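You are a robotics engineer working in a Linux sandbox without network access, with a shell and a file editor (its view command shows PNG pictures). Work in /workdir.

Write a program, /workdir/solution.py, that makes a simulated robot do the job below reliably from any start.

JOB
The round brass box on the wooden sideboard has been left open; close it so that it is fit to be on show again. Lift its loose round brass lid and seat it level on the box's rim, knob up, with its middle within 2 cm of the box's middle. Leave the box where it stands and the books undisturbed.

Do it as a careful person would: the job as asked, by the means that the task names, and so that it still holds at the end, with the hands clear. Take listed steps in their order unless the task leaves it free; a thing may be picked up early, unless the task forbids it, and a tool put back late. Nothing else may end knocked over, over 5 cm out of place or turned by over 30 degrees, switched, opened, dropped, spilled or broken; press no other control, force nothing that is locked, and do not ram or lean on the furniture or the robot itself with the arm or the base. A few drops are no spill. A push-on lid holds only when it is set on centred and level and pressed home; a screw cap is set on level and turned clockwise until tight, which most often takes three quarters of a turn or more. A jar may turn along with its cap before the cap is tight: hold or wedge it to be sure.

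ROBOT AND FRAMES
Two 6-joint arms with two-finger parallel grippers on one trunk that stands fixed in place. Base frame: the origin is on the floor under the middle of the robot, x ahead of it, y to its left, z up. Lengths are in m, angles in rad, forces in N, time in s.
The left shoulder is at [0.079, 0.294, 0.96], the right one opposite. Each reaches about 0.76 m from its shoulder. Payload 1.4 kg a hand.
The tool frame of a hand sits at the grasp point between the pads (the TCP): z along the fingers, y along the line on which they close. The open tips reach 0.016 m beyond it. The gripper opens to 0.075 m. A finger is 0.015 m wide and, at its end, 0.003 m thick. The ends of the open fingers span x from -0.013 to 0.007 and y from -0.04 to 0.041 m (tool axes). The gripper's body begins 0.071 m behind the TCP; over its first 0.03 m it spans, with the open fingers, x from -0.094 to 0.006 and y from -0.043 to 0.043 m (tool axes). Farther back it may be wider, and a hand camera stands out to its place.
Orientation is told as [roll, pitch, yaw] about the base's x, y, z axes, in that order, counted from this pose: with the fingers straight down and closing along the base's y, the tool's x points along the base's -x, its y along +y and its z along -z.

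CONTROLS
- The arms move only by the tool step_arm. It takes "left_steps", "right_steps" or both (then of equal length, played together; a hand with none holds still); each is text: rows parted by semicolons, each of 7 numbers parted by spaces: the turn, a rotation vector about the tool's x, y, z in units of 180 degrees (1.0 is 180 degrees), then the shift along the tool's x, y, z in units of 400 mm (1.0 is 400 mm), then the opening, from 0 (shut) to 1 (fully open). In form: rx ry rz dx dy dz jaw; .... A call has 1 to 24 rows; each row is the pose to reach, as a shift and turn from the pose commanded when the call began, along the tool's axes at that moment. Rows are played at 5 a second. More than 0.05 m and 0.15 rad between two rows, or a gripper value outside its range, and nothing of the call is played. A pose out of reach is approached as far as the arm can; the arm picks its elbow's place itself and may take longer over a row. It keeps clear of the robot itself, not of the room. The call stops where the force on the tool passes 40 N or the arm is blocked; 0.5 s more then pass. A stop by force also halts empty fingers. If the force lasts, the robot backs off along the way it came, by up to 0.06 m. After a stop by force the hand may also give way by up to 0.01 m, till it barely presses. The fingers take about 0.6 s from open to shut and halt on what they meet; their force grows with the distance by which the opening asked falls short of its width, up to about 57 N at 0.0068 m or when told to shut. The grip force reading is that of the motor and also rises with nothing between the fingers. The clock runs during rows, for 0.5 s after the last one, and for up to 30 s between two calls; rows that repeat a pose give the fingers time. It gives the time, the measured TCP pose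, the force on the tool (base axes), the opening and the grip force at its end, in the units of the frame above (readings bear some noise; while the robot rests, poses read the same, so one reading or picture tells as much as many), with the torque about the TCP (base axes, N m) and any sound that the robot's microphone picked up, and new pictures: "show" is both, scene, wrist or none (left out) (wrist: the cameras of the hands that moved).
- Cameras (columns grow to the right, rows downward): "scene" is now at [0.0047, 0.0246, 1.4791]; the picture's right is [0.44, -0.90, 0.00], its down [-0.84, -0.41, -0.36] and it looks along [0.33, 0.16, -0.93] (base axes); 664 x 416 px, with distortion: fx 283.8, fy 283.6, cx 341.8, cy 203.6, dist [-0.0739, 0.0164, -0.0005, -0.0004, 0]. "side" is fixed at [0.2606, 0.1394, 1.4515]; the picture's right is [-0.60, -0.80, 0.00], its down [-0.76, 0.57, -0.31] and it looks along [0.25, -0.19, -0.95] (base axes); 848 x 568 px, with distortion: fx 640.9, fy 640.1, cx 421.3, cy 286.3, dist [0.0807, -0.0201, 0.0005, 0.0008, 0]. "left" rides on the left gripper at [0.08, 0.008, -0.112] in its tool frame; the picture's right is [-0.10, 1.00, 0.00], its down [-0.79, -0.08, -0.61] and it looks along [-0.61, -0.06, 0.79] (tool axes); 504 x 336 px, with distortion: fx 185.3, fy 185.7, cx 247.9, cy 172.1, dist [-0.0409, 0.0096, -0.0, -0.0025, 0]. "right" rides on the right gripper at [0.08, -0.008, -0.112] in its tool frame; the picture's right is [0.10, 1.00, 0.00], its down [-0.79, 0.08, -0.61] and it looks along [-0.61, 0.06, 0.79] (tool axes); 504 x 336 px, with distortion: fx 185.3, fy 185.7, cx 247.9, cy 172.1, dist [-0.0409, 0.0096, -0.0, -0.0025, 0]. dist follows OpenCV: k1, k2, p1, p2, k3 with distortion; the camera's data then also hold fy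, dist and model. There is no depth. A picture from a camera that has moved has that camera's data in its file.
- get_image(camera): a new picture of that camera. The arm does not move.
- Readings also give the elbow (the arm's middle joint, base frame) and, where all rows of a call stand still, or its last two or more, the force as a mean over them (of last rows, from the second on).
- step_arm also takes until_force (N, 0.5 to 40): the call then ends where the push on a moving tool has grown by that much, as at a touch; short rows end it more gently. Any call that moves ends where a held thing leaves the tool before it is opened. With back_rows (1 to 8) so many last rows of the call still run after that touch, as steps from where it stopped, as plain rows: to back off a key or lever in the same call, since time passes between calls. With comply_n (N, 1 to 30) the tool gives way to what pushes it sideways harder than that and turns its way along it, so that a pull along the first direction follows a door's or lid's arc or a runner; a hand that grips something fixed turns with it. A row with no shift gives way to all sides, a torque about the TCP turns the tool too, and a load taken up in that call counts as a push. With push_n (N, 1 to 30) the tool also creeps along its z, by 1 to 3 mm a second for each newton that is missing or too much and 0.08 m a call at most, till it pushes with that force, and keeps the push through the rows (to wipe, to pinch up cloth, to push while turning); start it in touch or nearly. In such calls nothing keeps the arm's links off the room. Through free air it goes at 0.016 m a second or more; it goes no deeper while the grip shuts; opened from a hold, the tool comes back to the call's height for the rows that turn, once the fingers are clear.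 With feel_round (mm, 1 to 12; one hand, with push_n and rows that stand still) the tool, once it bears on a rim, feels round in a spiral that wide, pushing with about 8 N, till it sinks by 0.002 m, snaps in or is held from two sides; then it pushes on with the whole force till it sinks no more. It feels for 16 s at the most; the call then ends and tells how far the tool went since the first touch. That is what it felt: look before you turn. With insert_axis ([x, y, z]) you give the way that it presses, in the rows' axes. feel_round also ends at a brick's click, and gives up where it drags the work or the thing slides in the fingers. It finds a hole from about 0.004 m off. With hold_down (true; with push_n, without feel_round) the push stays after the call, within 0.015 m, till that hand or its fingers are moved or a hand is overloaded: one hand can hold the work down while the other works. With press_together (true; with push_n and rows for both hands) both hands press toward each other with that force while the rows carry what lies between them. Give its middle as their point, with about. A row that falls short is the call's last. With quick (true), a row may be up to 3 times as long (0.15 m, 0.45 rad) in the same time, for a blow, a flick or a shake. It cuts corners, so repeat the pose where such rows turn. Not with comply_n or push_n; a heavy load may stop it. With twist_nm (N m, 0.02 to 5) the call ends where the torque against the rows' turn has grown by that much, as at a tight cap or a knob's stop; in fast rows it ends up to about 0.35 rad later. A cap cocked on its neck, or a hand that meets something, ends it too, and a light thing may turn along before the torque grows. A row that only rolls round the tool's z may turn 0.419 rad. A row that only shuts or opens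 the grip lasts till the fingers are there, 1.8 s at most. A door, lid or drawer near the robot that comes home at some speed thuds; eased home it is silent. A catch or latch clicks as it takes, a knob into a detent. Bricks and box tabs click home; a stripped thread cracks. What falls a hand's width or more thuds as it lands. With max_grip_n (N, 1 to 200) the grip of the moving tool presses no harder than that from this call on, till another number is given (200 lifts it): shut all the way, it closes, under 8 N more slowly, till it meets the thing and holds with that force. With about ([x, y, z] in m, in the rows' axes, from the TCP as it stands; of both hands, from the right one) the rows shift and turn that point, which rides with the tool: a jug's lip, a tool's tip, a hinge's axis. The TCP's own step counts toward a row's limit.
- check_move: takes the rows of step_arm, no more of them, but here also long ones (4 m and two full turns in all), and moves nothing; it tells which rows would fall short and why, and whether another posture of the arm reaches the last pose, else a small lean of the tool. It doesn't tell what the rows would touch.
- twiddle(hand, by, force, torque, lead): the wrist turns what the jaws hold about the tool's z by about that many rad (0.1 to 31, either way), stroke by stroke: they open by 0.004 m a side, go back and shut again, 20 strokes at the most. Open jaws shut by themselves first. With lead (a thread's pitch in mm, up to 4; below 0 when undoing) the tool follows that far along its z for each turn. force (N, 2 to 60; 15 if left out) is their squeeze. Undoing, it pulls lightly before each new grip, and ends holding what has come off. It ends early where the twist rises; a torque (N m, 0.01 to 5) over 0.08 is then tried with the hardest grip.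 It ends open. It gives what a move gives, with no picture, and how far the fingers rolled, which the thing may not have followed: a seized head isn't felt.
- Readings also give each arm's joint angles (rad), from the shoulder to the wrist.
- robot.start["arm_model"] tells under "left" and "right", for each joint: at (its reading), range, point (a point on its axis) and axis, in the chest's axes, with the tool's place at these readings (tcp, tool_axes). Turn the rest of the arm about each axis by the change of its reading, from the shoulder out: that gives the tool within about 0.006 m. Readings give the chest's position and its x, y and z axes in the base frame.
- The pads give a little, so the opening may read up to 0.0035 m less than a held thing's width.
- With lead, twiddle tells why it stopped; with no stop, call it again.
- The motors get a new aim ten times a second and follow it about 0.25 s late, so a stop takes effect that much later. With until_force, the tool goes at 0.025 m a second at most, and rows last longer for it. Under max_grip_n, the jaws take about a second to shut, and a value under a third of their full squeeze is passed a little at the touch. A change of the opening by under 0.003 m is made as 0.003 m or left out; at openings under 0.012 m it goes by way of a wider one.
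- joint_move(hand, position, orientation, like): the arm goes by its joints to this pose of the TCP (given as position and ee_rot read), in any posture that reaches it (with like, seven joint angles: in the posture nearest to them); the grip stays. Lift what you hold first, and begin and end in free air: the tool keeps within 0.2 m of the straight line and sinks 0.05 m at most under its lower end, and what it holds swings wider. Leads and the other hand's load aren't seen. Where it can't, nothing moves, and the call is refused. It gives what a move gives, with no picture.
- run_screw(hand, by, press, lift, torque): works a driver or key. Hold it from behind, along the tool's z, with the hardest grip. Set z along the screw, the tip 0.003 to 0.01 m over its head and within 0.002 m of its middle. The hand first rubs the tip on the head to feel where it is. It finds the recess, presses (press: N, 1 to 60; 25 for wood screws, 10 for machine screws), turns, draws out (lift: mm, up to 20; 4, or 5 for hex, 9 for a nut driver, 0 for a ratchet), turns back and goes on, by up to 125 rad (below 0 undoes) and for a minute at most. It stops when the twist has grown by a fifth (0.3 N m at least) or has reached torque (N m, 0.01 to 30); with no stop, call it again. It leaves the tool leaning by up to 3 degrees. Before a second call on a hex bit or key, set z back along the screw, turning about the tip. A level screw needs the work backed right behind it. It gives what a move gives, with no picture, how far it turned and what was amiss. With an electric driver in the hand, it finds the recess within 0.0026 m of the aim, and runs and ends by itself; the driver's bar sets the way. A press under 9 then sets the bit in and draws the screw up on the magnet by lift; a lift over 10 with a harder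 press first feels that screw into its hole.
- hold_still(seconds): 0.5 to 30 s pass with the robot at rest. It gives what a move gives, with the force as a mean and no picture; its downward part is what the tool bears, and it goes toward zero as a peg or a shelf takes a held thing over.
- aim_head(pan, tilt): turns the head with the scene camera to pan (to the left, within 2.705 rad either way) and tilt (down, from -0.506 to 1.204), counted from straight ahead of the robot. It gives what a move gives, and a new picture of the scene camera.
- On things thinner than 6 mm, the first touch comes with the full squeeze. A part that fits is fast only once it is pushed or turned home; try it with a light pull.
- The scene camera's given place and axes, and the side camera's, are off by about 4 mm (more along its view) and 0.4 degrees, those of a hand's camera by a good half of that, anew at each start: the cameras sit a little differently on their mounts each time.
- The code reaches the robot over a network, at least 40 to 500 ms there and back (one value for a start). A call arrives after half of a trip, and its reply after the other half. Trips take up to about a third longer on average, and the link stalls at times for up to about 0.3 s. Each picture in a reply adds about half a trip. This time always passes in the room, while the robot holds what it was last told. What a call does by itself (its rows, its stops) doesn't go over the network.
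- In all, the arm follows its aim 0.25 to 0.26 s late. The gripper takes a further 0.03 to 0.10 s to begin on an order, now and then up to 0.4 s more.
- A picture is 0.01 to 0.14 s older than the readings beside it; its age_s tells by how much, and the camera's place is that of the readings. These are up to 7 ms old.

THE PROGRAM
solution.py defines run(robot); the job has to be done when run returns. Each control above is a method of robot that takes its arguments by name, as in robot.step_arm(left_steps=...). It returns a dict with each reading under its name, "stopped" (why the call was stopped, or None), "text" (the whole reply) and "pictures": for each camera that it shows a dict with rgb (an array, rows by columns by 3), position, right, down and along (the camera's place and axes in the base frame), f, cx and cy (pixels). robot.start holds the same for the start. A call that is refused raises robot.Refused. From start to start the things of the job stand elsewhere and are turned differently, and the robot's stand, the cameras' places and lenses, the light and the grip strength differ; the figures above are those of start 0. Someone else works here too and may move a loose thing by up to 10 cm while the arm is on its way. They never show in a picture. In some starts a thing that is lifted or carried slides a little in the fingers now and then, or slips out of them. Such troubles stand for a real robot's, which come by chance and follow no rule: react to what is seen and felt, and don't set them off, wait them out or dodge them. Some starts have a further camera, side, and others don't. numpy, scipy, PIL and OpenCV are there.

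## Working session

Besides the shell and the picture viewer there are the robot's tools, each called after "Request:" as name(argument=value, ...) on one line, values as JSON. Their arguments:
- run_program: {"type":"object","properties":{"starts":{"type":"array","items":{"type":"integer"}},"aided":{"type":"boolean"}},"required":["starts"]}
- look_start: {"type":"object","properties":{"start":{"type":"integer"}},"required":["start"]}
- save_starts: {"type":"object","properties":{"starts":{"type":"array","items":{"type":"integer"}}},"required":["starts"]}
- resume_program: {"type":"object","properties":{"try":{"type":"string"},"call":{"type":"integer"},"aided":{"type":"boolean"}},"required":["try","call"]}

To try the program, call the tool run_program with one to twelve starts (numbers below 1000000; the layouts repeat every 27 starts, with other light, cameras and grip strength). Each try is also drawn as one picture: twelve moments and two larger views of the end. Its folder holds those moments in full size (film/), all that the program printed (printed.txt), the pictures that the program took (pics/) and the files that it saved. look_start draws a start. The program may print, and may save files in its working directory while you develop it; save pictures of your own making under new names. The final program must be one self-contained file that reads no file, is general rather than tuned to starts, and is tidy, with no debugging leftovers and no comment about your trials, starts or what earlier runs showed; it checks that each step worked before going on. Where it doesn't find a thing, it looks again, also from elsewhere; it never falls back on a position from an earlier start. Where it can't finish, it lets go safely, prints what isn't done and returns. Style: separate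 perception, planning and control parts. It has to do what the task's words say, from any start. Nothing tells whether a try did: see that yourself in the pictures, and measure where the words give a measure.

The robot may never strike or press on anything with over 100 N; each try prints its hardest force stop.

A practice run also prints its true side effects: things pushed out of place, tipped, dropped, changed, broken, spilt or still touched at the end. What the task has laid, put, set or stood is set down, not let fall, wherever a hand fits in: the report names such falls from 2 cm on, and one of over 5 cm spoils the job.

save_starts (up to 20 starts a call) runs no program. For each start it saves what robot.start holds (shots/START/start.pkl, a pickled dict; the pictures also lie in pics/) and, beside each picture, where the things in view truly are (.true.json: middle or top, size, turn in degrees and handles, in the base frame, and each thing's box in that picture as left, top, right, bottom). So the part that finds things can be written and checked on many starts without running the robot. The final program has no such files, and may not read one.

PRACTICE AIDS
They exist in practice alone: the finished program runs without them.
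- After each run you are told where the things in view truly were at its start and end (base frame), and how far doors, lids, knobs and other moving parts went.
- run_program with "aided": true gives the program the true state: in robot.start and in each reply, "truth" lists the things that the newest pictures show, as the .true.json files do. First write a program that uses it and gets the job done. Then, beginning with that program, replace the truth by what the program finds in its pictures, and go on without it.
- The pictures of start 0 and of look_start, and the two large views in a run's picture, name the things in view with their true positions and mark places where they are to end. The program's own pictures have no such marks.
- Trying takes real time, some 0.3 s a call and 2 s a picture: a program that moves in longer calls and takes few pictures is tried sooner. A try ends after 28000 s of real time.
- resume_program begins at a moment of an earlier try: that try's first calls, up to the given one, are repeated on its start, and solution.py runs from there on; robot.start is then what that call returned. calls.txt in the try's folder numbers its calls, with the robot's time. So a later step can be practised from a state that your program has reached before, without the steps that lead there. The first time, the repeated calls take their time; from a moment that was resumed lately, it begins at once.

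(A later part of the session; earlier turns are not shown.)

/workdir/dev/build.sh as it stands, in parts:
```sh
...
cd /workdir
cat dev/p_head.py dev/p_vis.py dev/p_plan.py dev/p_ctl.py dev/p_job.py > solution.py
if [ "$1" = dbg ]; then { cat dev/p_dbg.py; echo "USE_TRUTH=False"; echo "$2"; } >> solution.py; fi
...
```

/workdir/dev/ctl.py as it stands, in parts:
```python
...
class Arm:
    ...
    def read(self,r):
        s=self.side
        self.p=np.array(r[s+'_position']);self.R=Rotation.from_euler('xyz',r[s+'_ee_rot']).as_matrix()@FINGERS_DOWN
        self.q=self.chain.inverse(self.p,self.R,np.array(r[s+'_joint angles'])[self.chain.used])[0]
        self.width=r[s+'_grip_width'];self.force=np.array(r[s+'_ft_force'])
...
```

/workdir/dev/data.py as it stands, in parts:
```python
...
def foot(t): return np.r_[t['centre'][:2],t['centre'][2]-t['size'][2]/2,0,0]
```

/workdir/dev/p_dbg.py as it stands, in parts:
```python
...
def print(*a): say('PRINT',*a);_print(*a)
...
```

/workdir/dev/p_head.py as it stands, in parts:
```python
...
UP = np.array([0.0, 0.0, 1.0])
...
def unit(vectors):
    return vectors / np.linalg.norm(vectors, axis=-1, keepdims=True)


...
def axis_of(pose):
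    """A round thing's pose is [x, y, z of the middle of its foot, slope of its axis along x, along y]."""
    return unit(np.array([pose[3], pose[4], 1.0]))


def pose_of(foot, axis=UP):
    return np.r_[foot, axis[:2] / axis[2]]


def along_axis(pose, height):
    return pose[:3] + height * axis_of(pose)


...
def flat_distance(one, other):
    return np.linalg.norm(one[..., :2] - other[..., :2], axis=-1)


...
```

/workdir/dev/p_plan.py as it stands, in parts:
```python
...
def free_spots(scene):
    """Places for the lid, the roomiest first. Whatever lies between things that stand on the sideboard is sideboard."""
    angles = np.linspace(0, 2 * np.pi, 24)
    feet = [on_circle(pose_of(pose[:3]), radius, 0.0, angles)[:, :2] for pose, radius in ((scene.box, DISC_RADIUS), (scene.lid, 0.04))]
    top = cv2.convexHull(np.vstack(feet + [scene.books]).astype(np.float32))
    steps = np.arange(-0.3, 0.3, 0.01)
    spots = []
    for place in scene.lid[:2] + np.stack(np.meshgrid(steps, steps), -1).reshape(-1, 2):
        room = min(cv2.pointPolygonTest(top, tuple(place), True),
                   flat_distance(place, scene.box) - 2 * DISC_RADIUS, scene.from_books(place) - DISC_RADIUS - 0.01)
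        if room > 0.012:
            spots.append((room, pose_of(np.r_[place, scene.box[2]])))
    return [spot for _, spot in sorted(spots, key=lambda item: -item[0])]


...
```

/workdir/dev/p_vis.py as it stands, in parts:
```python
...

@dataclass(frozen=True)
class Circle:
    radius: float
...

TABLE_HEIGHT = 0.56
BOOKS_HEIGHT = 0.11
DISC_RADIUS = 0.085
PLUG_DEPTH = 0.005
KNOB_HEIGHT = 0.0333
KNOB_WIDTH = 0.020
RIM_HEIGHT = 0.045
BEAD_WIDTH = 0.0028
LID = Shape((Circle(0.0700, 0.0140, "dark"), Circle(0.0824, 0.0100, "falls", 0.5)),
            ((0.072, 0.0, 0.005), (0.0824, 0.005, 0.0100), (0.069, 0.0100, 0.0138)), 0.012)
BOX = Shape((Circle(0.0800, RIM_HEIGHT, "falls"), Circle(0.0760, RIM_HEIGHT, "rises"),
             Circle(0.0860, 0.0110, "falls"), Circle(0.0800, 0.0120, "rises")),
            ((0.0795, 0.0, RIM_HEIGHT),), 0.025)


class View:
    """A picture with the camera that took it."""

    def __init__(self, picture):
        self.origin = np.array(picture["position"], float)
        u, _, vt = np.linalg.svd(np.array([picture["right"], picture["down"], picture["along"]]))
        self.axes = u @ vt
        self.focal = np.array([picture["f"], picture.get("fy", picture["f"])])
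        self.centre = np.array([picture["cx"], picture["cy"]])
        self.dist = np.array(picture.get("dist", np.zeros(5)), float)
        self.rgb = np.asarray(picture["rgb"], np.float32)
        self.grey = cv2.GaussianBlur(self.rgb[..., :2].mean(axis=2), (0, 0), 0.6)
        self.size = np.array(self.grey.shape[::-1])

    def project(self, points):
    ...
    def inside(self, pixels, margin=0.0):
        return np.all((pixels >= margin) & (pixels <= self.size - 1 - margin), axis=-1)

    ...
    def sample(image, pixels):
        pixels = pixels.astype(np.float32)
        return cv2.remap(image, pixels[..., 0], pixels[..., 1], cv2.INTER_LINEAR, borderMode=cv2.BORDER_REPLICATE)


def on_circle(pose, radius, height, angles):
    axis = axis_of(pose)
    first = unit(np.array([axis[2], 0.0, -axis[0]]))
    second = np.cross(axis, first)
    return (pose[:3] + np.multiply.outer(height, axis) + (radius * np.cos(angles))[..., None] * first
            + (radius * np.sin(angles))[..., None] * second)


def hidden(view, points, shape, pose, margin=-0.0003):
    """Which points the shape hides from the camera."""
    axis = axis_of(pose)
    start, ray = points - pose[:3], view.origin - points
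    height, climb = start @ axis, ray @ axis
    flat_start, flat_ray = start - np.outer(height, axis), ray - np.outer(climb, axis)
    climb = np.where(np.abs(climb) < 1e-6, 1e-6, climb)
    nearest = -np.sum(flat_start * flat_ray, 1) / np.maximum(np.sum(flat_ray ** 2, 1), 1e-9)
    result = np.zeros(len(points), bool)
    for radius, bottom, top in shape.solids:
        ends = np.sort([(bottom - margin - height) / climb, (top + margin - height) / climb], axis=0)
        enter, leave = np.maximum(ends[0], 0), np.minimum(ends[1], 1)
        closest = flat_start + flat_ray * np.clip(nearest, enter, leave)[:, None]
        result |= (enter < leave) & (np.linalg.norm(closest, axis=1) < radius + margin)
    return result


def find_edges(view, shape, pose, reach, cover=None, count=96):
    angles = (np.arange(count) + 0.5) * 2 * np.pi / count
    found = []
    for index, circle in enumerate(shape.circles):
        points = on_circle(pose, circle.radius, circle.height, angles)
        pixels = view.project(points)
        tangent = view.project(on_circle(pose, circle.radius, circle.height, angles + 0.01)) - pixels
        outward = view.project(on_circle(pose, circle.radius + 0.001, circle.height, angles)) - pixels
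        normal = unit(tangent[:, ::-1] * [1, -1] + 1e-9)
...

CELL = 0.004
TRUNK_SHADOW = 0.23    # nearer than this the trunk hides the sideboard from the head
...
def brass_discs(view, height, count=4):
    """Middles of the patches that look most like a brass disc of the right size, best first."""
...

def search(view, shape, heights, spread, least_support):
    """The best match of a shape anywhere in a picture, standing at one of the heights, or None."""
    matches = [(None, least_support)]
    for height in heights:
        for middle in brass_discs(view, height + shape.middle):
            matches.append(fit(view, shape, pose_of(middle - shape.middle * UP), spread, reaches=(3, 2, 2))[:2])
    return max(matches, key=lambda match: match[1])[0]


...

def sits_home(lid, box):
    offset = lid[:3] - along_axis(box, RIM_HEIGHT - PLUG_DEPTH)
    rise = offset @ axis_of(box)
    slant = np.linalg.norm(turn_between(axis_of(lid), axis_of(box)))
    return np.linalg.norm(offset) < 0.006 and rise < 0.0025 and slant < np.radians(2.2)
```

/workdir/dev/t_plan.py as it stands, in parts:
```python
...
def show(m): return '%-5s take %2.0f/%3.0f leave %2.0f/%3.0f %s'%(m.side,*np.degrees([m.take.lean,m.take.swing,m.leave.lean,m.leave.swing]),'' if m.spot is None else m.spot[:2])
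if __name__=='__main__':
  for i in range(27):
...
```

View /workdir/m.png

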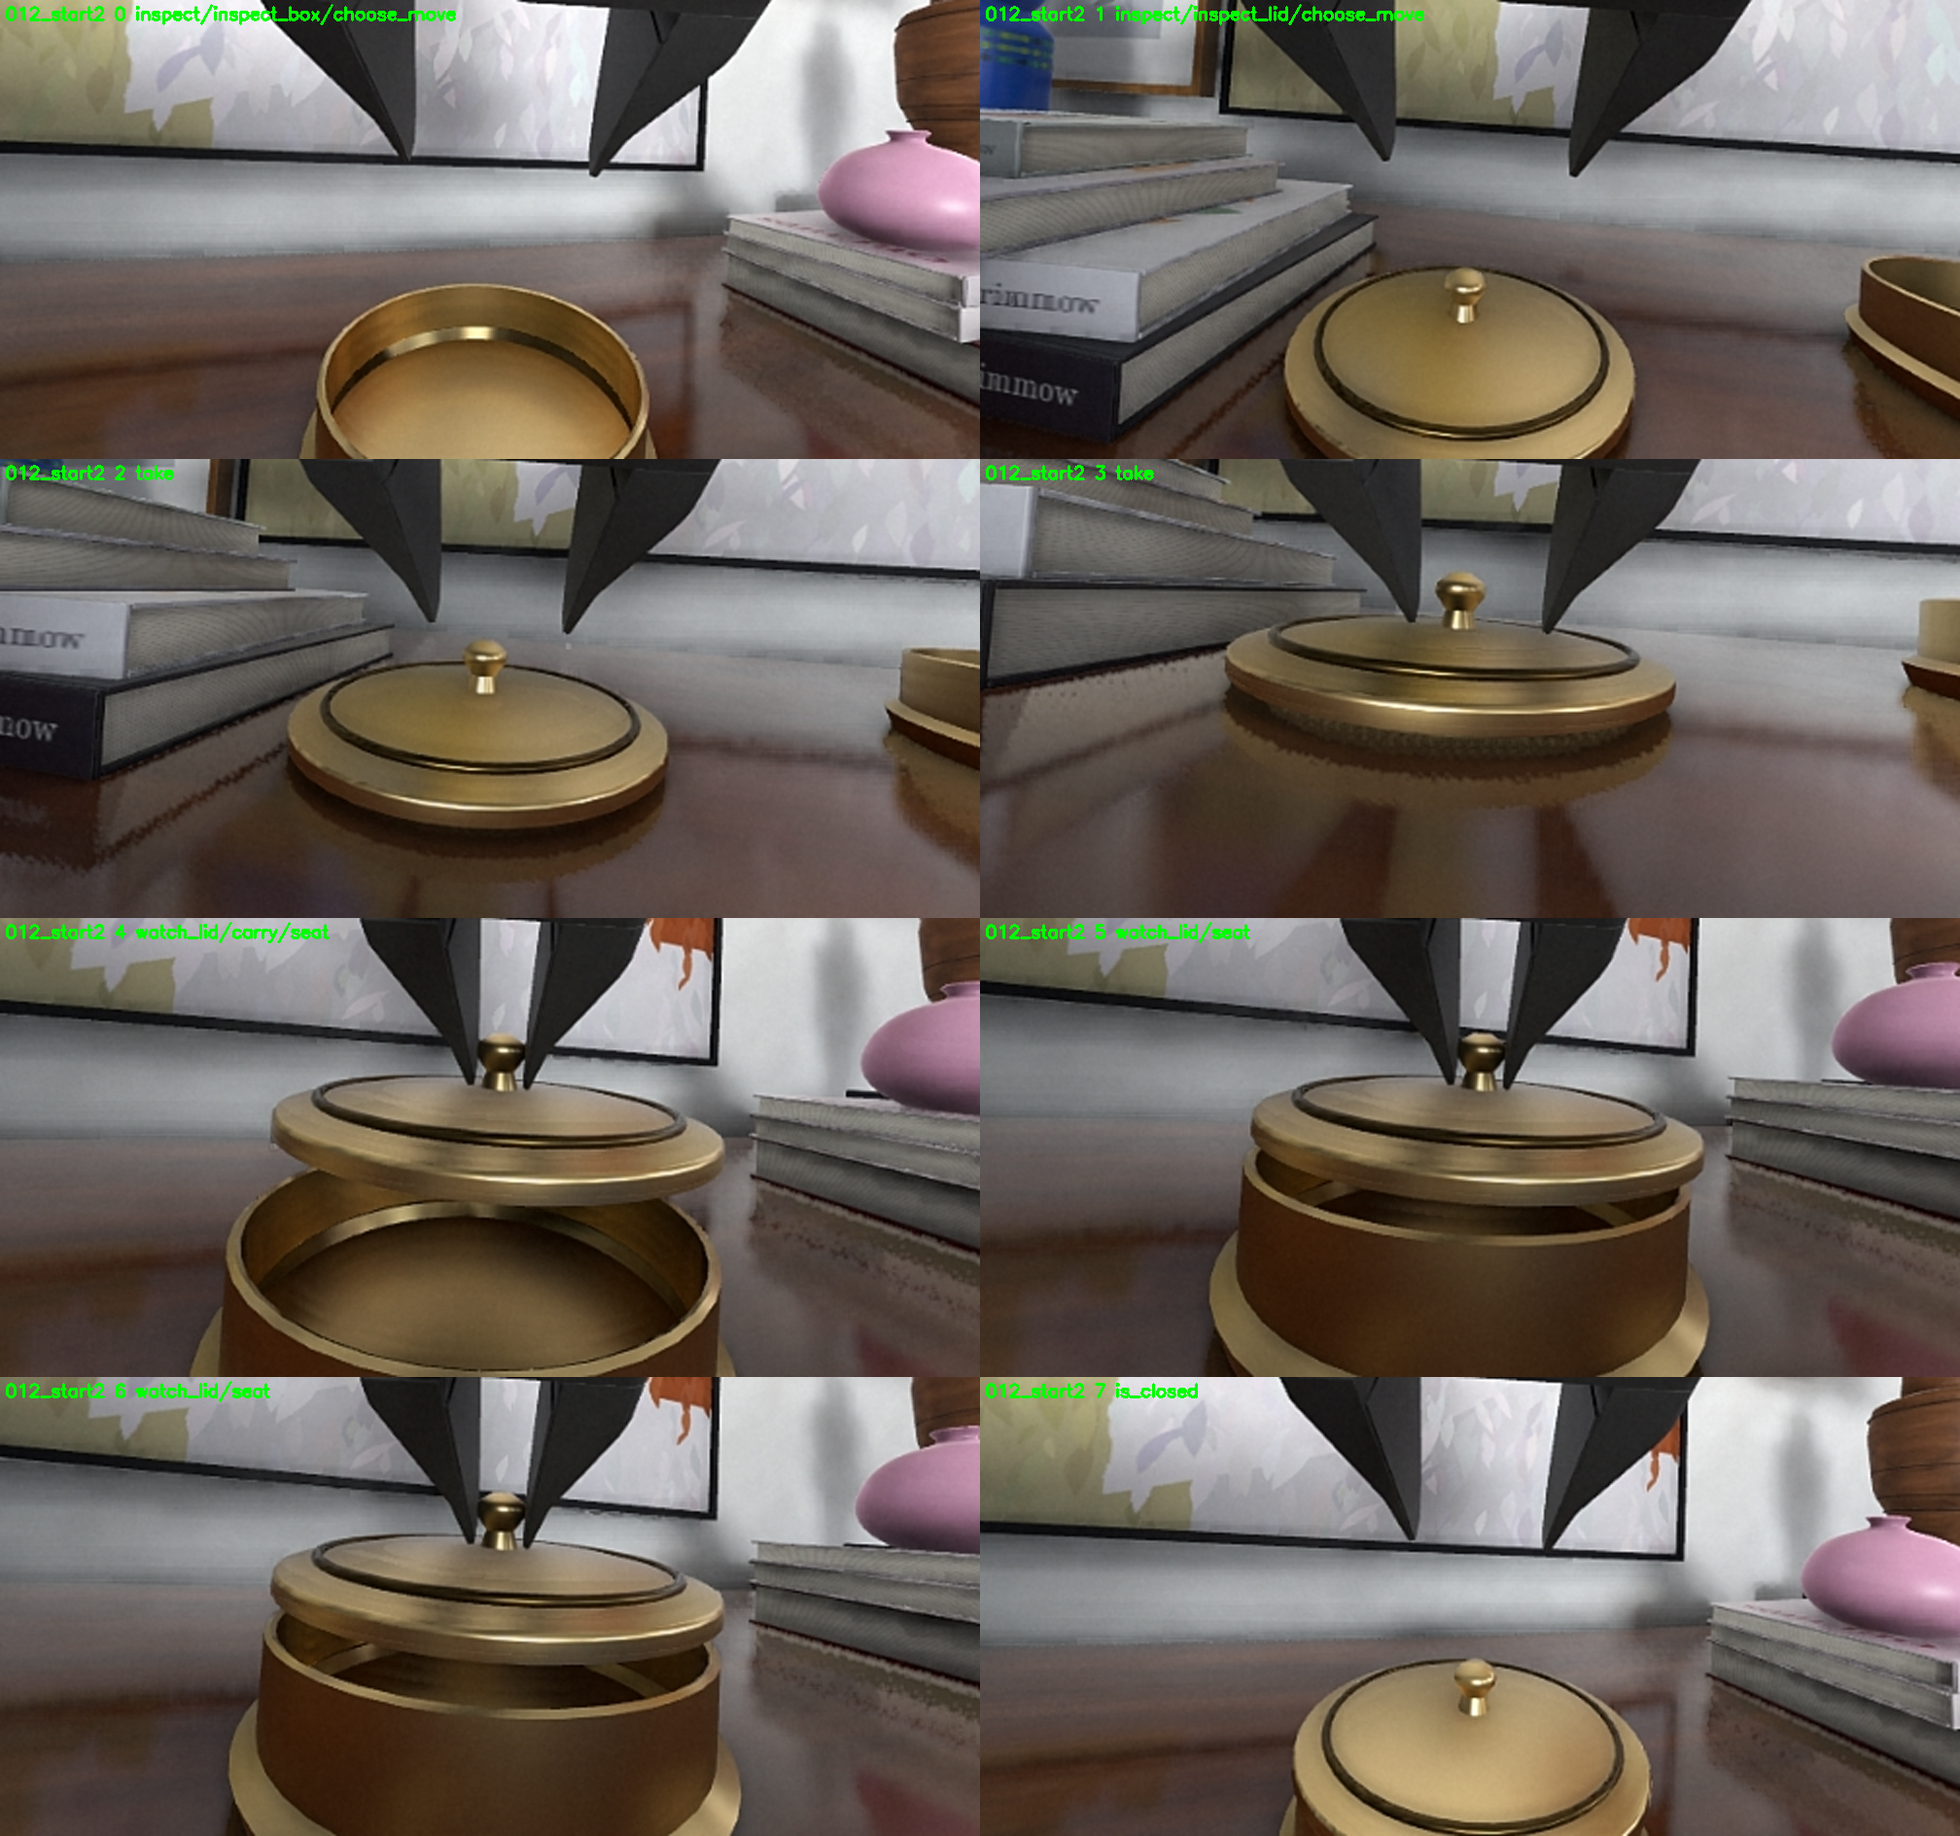

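```bash
cd /workdir && python - <<'E'
s=open('dev/p_head.py').read()
s=s.replace("    return unit(np.array([pose[3], pose[4], 1.0]))","    return unit(np.concatenate([pose[..., 3:], np.ones_like(pose[..., :1])], axis=-1))")
open('dev/p_head.py','w').write(s)
s=open('dev/p_vis.py').read()
a=s.index("def on_circle(");b=s.index("def hidden(")
s=s[:a]+'''def placed(points, pose):
    """Points given in a thing's own axes, with the thing at one pose or at each of many."""
    axis = axis_of(pose)
    first = unit(np.cross([0.0, 1.0, 0.0], axis))
    return pose[..., None, :3] + points @ np.stack([first, np.cross(axis, first), axis], axis=-2)


def circle_points(radius, height, angles):
    return np.stack(np.broadcast_arrays(radius * np.cos(angles), radius * np.sin(angles), height), axis=-1)


'''+s[b:]
a=s.index("def find_edges(");b=s.index("CELL = 0.004")
s=s[:a]+'''class Outline:
    """The points on a shape's circles that a camera can see, with the shape at about a given pose."""

    def __init__(self, view, shape, pose, cover, count):
        circles = np.repeat(np.array(shape.circles), count, axis=0)
        angles = np.arange(len(circles)) * 2 * np.pi / count
        points = placed(circle_points(circles[:, 0], circles[:, 1], angles), pose)
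        seen = view.inside(view.project(points), 4) & ~hidden(view, points, shape, pose)
        if cover is not None:
            seen &= ~hidden(view, points, LID, cover, margin=0.0006)
        radius, height, self.look, self.weight = circles[seen].T
        self.view = view
        self.points = circle_points(radius, height, angles[seen])
        self.neighbours = circle_points(radius, height, angles[seen] + 0.01)
        self.bead_width = BEAD_WIDTH * view.focal[0] / ((points[seen] - view.origin) @ view.axes[2])

    def pixels(self, pose):
        return self.view.project(placed(self.points, pose))

    def pixels_and_normals(self, pose):
        pixels = self.pixels(pose)
        tangents = self.view.project(placed(self.neighbours, pose)) - pixels
        return pixels, unit(tangents[..., ::-1] * [-1, 1] + 1e-9)

    def response(self, pixels, normals, blur):
        """How strongly the picture shows each point's kind of edge at these pixels: in grey levels, and as a contrast."""
        image = self.view.blurred(blur)
        line = self.look == DARK_LINE
        gap = np.where(line, self.bead_width / 2 + 2 * blur, 1.3 * blur)

        def grey(offset):
            return self.view.sample(image, pixels + normals * offset[:, None])

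        inner, outer = grey(-gap), grey(gap)
        core = (grey(-self.bead_width / 3) + grey(0 * gap) + grey(self.bead_width / 3)) / 3
        darker = np.minimum(inner, outer)
        strength = np.where(line, (inner + outer) / 2 - core, self.look * (outer - inner))
        return strength, np.where(line, (darker - core) / (core + 30), strength / (darker + 30))

    def scores(self, poses, blur):
        contrast = self.response(*self.pixels_and_normals(poses), blur)[1]
        return np.tanh(np.maximum(contrast, -0.03) / 0.2) @ self.weight / max(self.weight.sum(), 5.0)

    def edges(self, pose, reach):
        """For each point the best edge across the circle within reach: its pixel, its normal and its worth."""
        pixels, normals = self.pixels_and_normals(pose)
        steps = np.arange(-reach, reach + 0.25, 0.5)[:, None]
        strength, contrast = self.response(pixels + normals * steps[..., None], normals, SHARP)
        before, at, after = strength[:-2], strength[1:-1], strength[2:]
        peaks = (at >= before) & (at > after) & (contrast[1:-1] > 0.05)
        best = np.argmax(peaks * at * np.exp(-0.5 * (steps[1:-1] / reach) ** 2), axis=0), np.arange(len(pixels))
        offsets = steps[1:-1] + 0.25 * peaks * (after - before) / np.maximum(2 * at - before - after, 1e-6)
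        worth = peaks * self.weight * np.clip(contrast[1:-1] / 0.25, 0, 1)
        return pixels + normals * offsets[best][:, None], normals, worth[best]


def fit(view, shape, pose, guess, spread, cover):
    """Draws a pose onto the picture's edges; also tells which share of the outline then lies on one."""
    stiffness = np.diag(1 / spread ** 2)
    nudges = 1e-5 * np.vstack([np.zeros(5), np.eye(5)])
    for reach in (5, 3, 2, 2):
        outline = Outline(view, shape, pose, cover, 96)
        if len(outline.points) < 20:
            return pose, 0.0
        edges, normals, worth = outline.edges(pose, reach)
        for tolerance in (reach / 2, reach / 3, reach / 4):
            misses = np.sum((outline.pixels(pose + nudges) - edges) * normals, axis=-1)
            slope = (misses[1:] - misses[0]) / 1e-5
            weight = worth / (1 + (misses[0] / tolerance) ** 2) ** 2
            pose = pose - np.linalg.solve((slope * weight) @ slope.T + stiffness,
                                          slope @ (weight * misses[0]) + stiffness @ (pose - guess))
    return pose, np.average((np.abs(misses[0]) < 0.9) & (worth > 0), weights=outline.weight)


def locate(view, shape, guess, spread, cover=None):
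    """The pose near a guess at which a shape best matches the picture, and its share of matched outline."""
    random = np.random.default_rng(0)
    spread = np.array(spread)
    outline = Outline(view, shape, guess, cover, 40)
    if len(outline.points) < 8:
        return guess, 0.0
    poses = guess[None]
    for share, blur in ((1.0, 3.0), (0.4, 2.0), (0.2, 1.4), (0.1, 1.0)):
        poses = np.repeat(poses, 1600 // len(poses), axis=0) + share * spread * random.standard_normal((1600, 5))
        merit = outline.scores(poses, blur) - 0.003 * np.sum(((poses - guess) / spread) ** 2, axis=1)
        poses = poses[np.argsort(-merit)[:40]]
    return max((fit(view, shape, pose, guess, spread, cover) for pose in (guess, *poses[[0, 3, 12]])), key=lambda match: match[1])


'''+s[b:]
a=s.index("@dataclass(frozen=True)\nclass Circle");b=s.index("class View")
s=s[:a]+'''TABLE_HEIGHT = 0.56
BOOKS_HEIGHT = 0.11
DISC_RADIUS = 0.085
PLUG_DEPTH = 0.005
KNOB_HEIGHT = 0.0333
KNOB_WIDTH = 0.020
RIM_HEIGHT = 0.045
BEAD_WIDTH = 0.0028
DARKER_OUTSIDE, DARK_LINE, BRIGHTER_OUTSIDE = -1, 0, 1
SHARP = 0.6


@dataclass(frozen=True)
class Shape:
    """A turned brass thing, measured from the middle of its foot."""
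    circles: tuple    # radius, height, look and weight of the circles that show on it
    solids: tuple     # radius, bottom and top of cylinders that hide what is behind them
    middle: float     # the height at which it looks most like a flat disc


LID = Shape(circles=((0.0700, 0.0140, DARK_LINE, 1.0), (0.0824, 0.0100, DARKER_OUTSIDE, 0.4), (0.0828, 0.0050, DARKER_OUTSIDE, 0.4)),
            solids=((0.0720, 0.0, 0.005), (0.0824, 0.005, 0.0100), (0.0690, 0.0100, 0.0138), (0.045, 0.0138, 0.0165)), middle=0.012)
BOX = Shape(circles=((0.0800, RIM_HEIGHT, DARKER_OUTSIDE, 1.0), (0.0760, RIM_HEIGHT, BRIGHTER_OUTSIDE, 0.7),
                     (0.0860, 0.0110, DARKER_OUTSIDE, 0.7), (0.0800, 0.0120, BRIGHTER_OUTSIDE, 0.5)),
            solids=((0.0795, 0.0, RIM_HEIGHT),), middle=0.025)


'''+s[b:]
s=s.replace('''        self.grey = cv2.GaussianBlur(self.rgb[..., :2].mean(axis=2), (0, 0), 0.6)
        self.size = np.array(self.grey.shape[::-1])
''','''        self.grey = self.rgb[..., :2].mean(axis=2)
        self.size = np.array(self.grey.shape[::-1])

    def blurred(self, blur):
        return cv2.GaussianBlur(self.grey, (0, 0), blur)
''')
a=s.index("def search(");b=s.index("def sits_home(")
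s=s[:a]+'''def search(view, shape, heights, spread, least_match):
    """The best match of a shape anywhere in a picture, standing at one of the heights, or None."""
    matches = [(None, least_match)]
    for height in heights:
        for middle in brass_discs(view, height + shape.middle):
            matches.append(locate(view, shape, pose_of(middle - shape.middle * UP), spread))
    return max(matches, key=lambda match: match[1])[0]


def search_lid(view):
    return search(view, LID, (TABLE_HEIGHT, TABLE_HEIGHT + RIM_HEIGHT), (0.008, 0.008, 0.005, 0.05, 0.05), 0.6)


def search_box(view):
    return search(view, BOX, (TABLE_HEIGHT,), (0.008, 0.008, 0.002, 0.01, 0.01), 0.53)


def measure_lid(view, guess):
    pose, match = locate(view, LID, guess, (0.01, 0.01, 0.008, 0.06, 0.06))
    return pose if match > 0.45 else None


def measure_box(view, guess, lid=None):
    spread = (0.01, 0.01, 0.008, 0.06, 0.06) if lid is None else (0.008, 0.008, 0.006, 0.02, 0.02)
    pose, match = locate(view, BOX, guess, spread, lid)
    return pose if match > 0.35 else None


'''+s[b:]
open('dev/p_vis.py','w').write(s)
s=open('dev/p_plan.py').read()
s=s.replace("on_circle(pose_of(pose[:3]), radius, 0.0, angles)[:, :2]","pose[:2] + circle_points(radius, 0.0, angles)[:, :2]")
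open('dev/p_plan.py','w').write(s)
E
cat > dev/lib.py <<'E'
import sys,pickle,time,glob
exec(''.join(open(f'/workdir/dev/p_{n}.py').read() for n in('head','vis','plan')))
np.set_printoptions(linewidth=200,suppress=True,precision=1)
def tf(t,h): return np.r_[t['centre'][:2],t['centre'][2]-h,0,0]
def draw(view,items,sc=2):
    im=cv2.resize(view.rgb.astype(np.uint8)[:,:,::-1],None,fx=sc,fy=sc,interpolation=cv2.INTER_CUBIC)
    for shape,pose,cover in items:
        o=Outline(view,shape,pose,cover,96)
        if len(o.points)==0: continue
        e,n,w=o.edges(pose,2);p=o.pixels(pose);m=np.sum((p-e)*n,1)
        for pp,mm,ww in zip(p,m,w):
            col=(255,0,0) if ww==0 else (0,255,0) if abs(mm)<0.9 else (0,0,255)
            cv2.circle(im,tuple(((pp+.5)*sc-.5).round().astype(int)),1,col,-1)
    return im
def sheet(ims,c):
    while len(ims)%c: ims.append(np.zeros_like(ims[0]))
    cv2.imwrite('/workdir/m.png',np.vstack([np.hstack(ims[i:i+c]) for i in range(0,len(ims),c)]))
E
cat > dev/t_wrist.py <<'E'
from lib import *
ims=[]
for run in sys.argv[1:]:
  S=pickle.load(open(f'runs/{run}/shots.pkl','rb'))
  for i,s in enumerate(S):
    v=View(s['pic']);L=tf(s['lid'],.0205);B=tf(s['box'],.0225);items=[];t=time.time();out='';l=None
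    near=flat_distance(L,B)<0.05
    if 'inspect_box' not in s['tag'] or near:
        l,m=locate(v,LID,L,(0.01,0.01,0.008,0.06,0.06));items.append((LID,l,None));out+=f" lid {m:.2f} {(l-L)[:3]*1e3} {np.degrees(l[3:])} true {s['lid']['tilt']}"
    if 'inspect_box' in s['tag'] or near:
        b,m=locate(v,BOX,B,(0.01,0.01,0.008,0.04,0.04),l);items.append((BOX,b,l));out+=f" box {m:.2f} {(b-B)[:3]*1e3} {np.degrees(b[3:])}"
        if near: out+=f" REL {(l[:3]-along_axis(b,.04)-(L-B)[:3]+[0,0,.04])*1e3}"
    print(i,s['tag'][:12],out,'%.2fs'%(time.time()-t))
    ims.append(cv2.rotate(draw(v,items),cv2.ROTATE_180)[300:,170:850])
sheet(ims[:15],3)
E
python dev/t_wrist.py 012_start2 012_start22
```

```text
0 inspect/insp  box 0.89 [6.  6.4 3.9] [-1.1  0.7] 0.11s
1 inspect/insp  lid 0.78 [ 2.3 12.8  6.5] [-1.3 -0.7] true 0 0.12s
2 take  lid 0.82 [ 2.8 11.4  6.8] [-1.2 -0.6] true 0 0.15s
3 take  lid 0.63 [-0.8 12.   7.1] [-1.  -0.4] true 0 0.13s
4 watch_lid/ca  lid 0.63 [4.4 7.  4.8] [-3.1 -0.6] true 2 box 0.61 [6.  5.9 4.9] [-1.2  0.5] REL [-0.9  0.8 -0.1] 0.19s
5 watch_lid/se  lid 0.67 [3.5 9.5 5.9] [-3.4 -0.7] true 3 box 0.63 [5.3 9.5 6.9] [-1.7  0.3] REL [-0.6 -0.2 -1. ] 0.22s
6 watch_lid/se  lid 0.69 [3.5 9.9 6.7] [-4. -1.] true 3 box 0.61 [5.3 9.3 7.1] [-1.7  0.3] REL [-0.6  0.4 -0.4] 0.22s
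7 is_closed  lid 0.80 [5.2 6.8 4.9] [-1.5  0.4] true 0 box 0.00 [0. 0. 0.] [0. 0.] REL [5.2 6.8 4.9] 0.12s
0 inspect/insp  box 0.77 [ 0.4 -6.4 -1.8] [1.1 1.2] 0.13s
1 inspect/insp  lid 0.94 [ 2.7 -0.  -3.8] [0.4 1.2] true 0 0.14s
2 take  lid 0.93 [ 2.6 -1.7 -3.8] [0.5 1.1] true 0 0.14s
3 take  lid 0.77 [ 3.1  1.5 -3.4] [0.4 1.1] true 0 0.17s
4 watch_lid/ca  lid 0.73 [ 3.7 -4.2 -1.9] [-1.3  2. ] true 2 box 0.63 [ 1.9 -5.7 -1.1] [1.1 1. ] REL [ 1.1  0.8 -0.8] 0.21s
5 watch_lid/se  lid 0.74 [ 4.5 -5.1 -0.2] [-2.1  2.4] true 3 box 0.73 [ 3.2 -5.9  1. ] [0.5 1.5] REL [ 1.  -0.2 -1.3] 0.22s
6 watch_lid/se  lid 0.75 [ 5.2 -4.5 -0.1] [-3.1  2.9] true 4 box 0.66 [ 3.3 -5.8  0.4] [0.6 1.4] REL [ 1.5  0.4 -0.5] 0.21s
7 watch_lid/se  lid 0.76 [ 6.1 -5.4 -0.8] [-4.3  3.5] true 5 box 0.67 [ 3.3 -6.1  0.4] [0.6 1.4] REL [ 2.3 -0.3 -1.2] 0.22s
8 watch_lid/se  lid 0.75 [ 5.4 -5.5  0. ] [-5.6  4.2] true 7 box 0.61 [ 3.1 -6.3  0.4] [0.7 1.4] REL [ 1.8 -0.2 -0.3] 0.21s
9 is_closed  lid 0.97 [ 2.8 -5.4 -1.4] [-1.   2.4] true 2 box 0.00 [0. 0. 0.] [0. 0.] REL [ 2.8 -5.4 -1.4] 0.12s
10 inspect/insp  lid 0.94 [ 1.8 -6.  -2.4] [-1.2  2.2] true 2 box 0.65 [ 0.8 -6.9 12.1] [-0.6  2.1] REL [  1.4  -0.5 -14.5] 0.19s
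11 inspect/insp  lid 0.94 [ 3.2 -4.2 -1.5] [-1.3  2.1] true 2 box 0.64 [ 2.2 -5.  13.1] [-0.7  2. ] REL [  1.5  -0.5 -14.6] 0.19s
12 take  lid 0.89 [ 2.5 -4.9 -2.2] [-1.  2.] true 2 box 0.60 [ 2.2 -6.  10. ] [-0.9  2. ] REL [  0.9  -0.3 -12.2] 0.23s
13 take  lid 0.75 [ 2.9 -4.2 -2. ] [-1.  2.] true 2 box 0.67 [ 2.  -5.2  0.7] [1.4 0.9] REL [-0.   0.4 -2.6] 0.26s
14 watch_lid/ca  lid 0.75 [ 4.7 -4.4 -1.5] [-3.3  3.1] true 4 box 0.57 [ 2.3 -5.  -1.2] [1.  1.9] REL [ 1.7 -0.7 -0.3] 0.24s
15 watch_lid/se  lid 0.76 [ 5.6 -4.5 -0.5] [-4.8  4. ] true 6 box 0.63 [ 3.1 -5.2 -0. ] [0.8 1.4] REL [ 1.9 -0.3 -0.5] 0.24s
16 is_closed  lid 0.95 [ 2.5 -3.8 -1.6] [0.5 1.4] true 0 box 0.00 [0. 0. 0.] [0. 0.] REL [ 2.5 -3.8 -1.6] 0.14s
```

View /workdir/m.png

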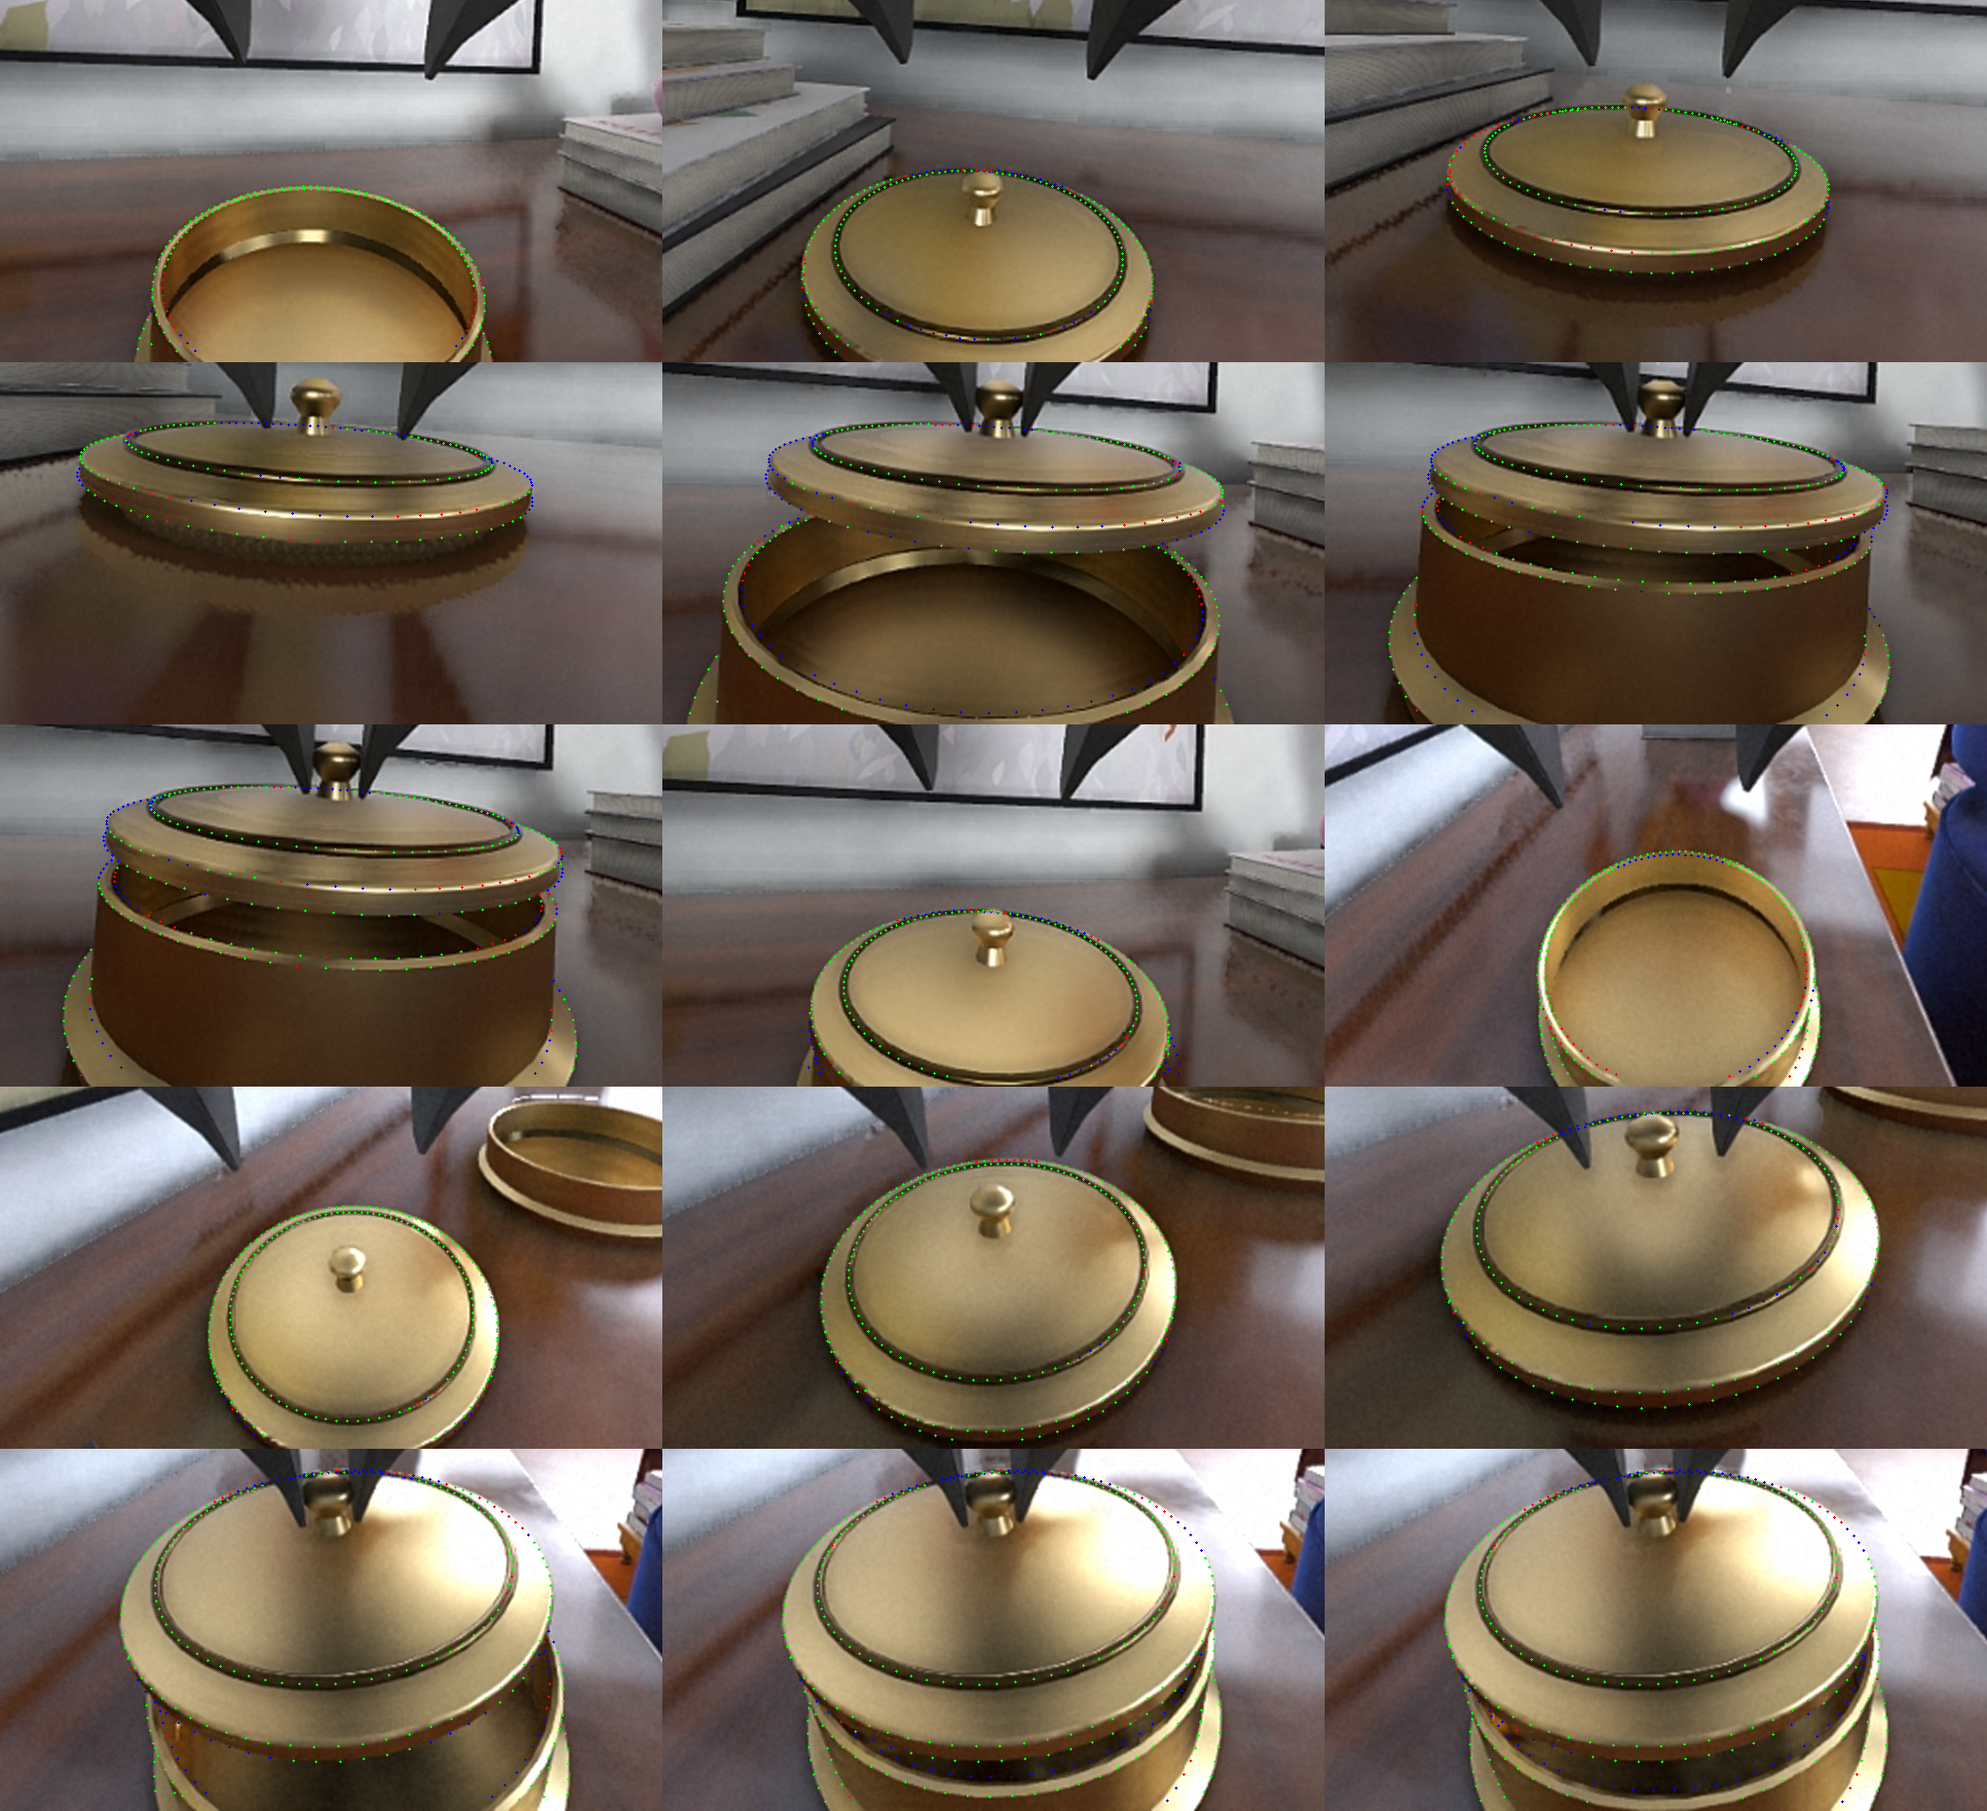

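```bash
cd /workdir && cat > dev/cal4.py <<'E'
from lib import *
def calibrate(shape,obs,free,its=5):
    for it in range(its):
        R=[fit(v,shape,p,p,sp,c) for v,p,sp,c in obs];obs=[(v,r[0],sp,c) for (v,p,sp,c),r in zip(obs,R)]
        H=np.eye(len(free))/0.003**2;g=np.zeros(len(free))
        C=np.array(shape.circles)
        for (v,p,sp,c),r in zip(obs,R):
            if r[1]<0.4: continue
            o=Outline(v,shape,p,c,96);reach=7 if it<2 else 3;e,n,w=o.edges(p,reach)
            miss=lambda q,pts: np.sum((v.project(placed(pts,q))-e)*n,1)
            m=miss(p,o.points);w=w/(1+(m/(reach/2.5))**2)**2
            Jp=np.column_stack([(miss(p+d,o.points)-m)/1e-5 for d in np.eye(5)*1e-5]);Js=[]
            rad=np.hypot(*o.points[:,:2].T)
            for k,f in free:
                sel=(abs(rad-C[k,0])<1e-6)&(abs(o.points[:,2]-C[k,1])<1e-6);d=np.zeros_like(o.points)
                if f==0: d[sel,:2]=o.points[sel,:2]/C[k,0]
                else: d[sel,2]=1
                Js.append((miss(p,o.points+1e-5*d)-m)/1e-5)
            Js=np.array(Js).T;A=Jp.T@(Jp*w[:,None])+np.diag(1/sp**2);B=Js.T@(Jp*w[:,None])
            H+=Js.T@(Js*w[:,None])-B@np.linalg.solve(A,B.T);g+=Js.T@(w*m)-B@np.linalg.solve(A,Jp.T@(w*m))
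        for (k,f),d in zip(free,-np.linalg.solve(H,g)): C[k,f]+=d
        shape=replace(shape,circles=tuple(map(tuple,C)))
        print(len(R),'match %.3f'%np.mean([r[1] for r in R]),(C[:,:2]*1e3).round(2).tolist())
    return shape,obs
if __name__=='__main__':
    sp=np.array([.01,.01,.01,.06,.06]);lo=[];bo=[]
    for run in sys.argv[1:]:
        for s in pickle.load(open(f'runs/{run}/shots.pkl','rb')):
            v=View(s['pic']);L=tf(s['lid'],.0205);B=tf(s['box'],.0225);l=None;near=flat_distance(L,B)<0.05
            if 'box' not in s['tag'] or near: l=locate(v,LID,L,sp)[0];lo.append((v,l,sp,None))
            if ('box' in s['tag'] and not near) or (near and 'watch' in s['tag']): bo.append((v,locate(v,BOX,B,sp*[1,1,1,.5,.5],l)[0],sp,l))
    calibrate(LID,lo,[(0,0),(0,1),(1,0),(1,1)])
    calibrate(BOX,bo,[(1,0),(2,0),(2,1),(3,0),(3,1)])
E
python dev/cal4.py 012_start2 012_start22; python - <<'E'
import sys;sys.path.insert(0,'dev')
from lib import *
S=pickle.load(open('runs/011_start19/shots.pkl','rb'))
a=cv2.imread('runs/011_start19/pics/022_right.png');a=cv2.rotate(a,cv2.ROTATE_180)[190:265,190:345]
S=pickle.load(open('runs/012_start2/shots.pkl','rb'))
b=cv2.rotate(np.ascontiguousarray(S[3]['pic']['rgb'][:,:,::-1]),cv2.ROTATE_180)[165:240,349:504]
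cv2.imwrite('m.png',cv2.resize(np.hstack([a,b]),None,fx=6,fy=6,interpolation=cv2.INTER_CUBIC))
E
```

```text
23 match 0.792 [[70.43, 14.36], [82.9, 10.17], [82.8, 5.0]]
23 match 0.787 [[70.68, 14.53], [83.16, 10.24], [82.8, 5.0]]
23 match 0.775 [[70.54, 14.44], [83.11, 10.45], [82.8, 5.0]]
23 match 0.788 [[70.43, 14.38], [83.04, 10.57], [82.8, 5.0]]
23 match 0.791 [[70.35, 14.33], [82.98, 10.65], [82.8, 5.0]]
12 match 0.648 [[80.0, 45.0], [76.95, 45.0], [85.95, 11.88], [79.8, 16.55]]
12 match 0.814 [[80.0, 45.0], [77.25, 45.0], [86.1, 11.9], [80.15, 16.32]]
12 match 0.805 [[80.0, 45.0], [77.14, 45.0], [86.13, 11.88], [80.19, 16.28]]
12 match 0.810 [[80.0, 45.0], [77.07, 45.0], [86.11, 11.89], [80.18, 16.29]]
12 match 0.817 [[80.0, 45.0], [77.02, 45.0], [86.09, 11.91], [80.16, 16.29]]
```

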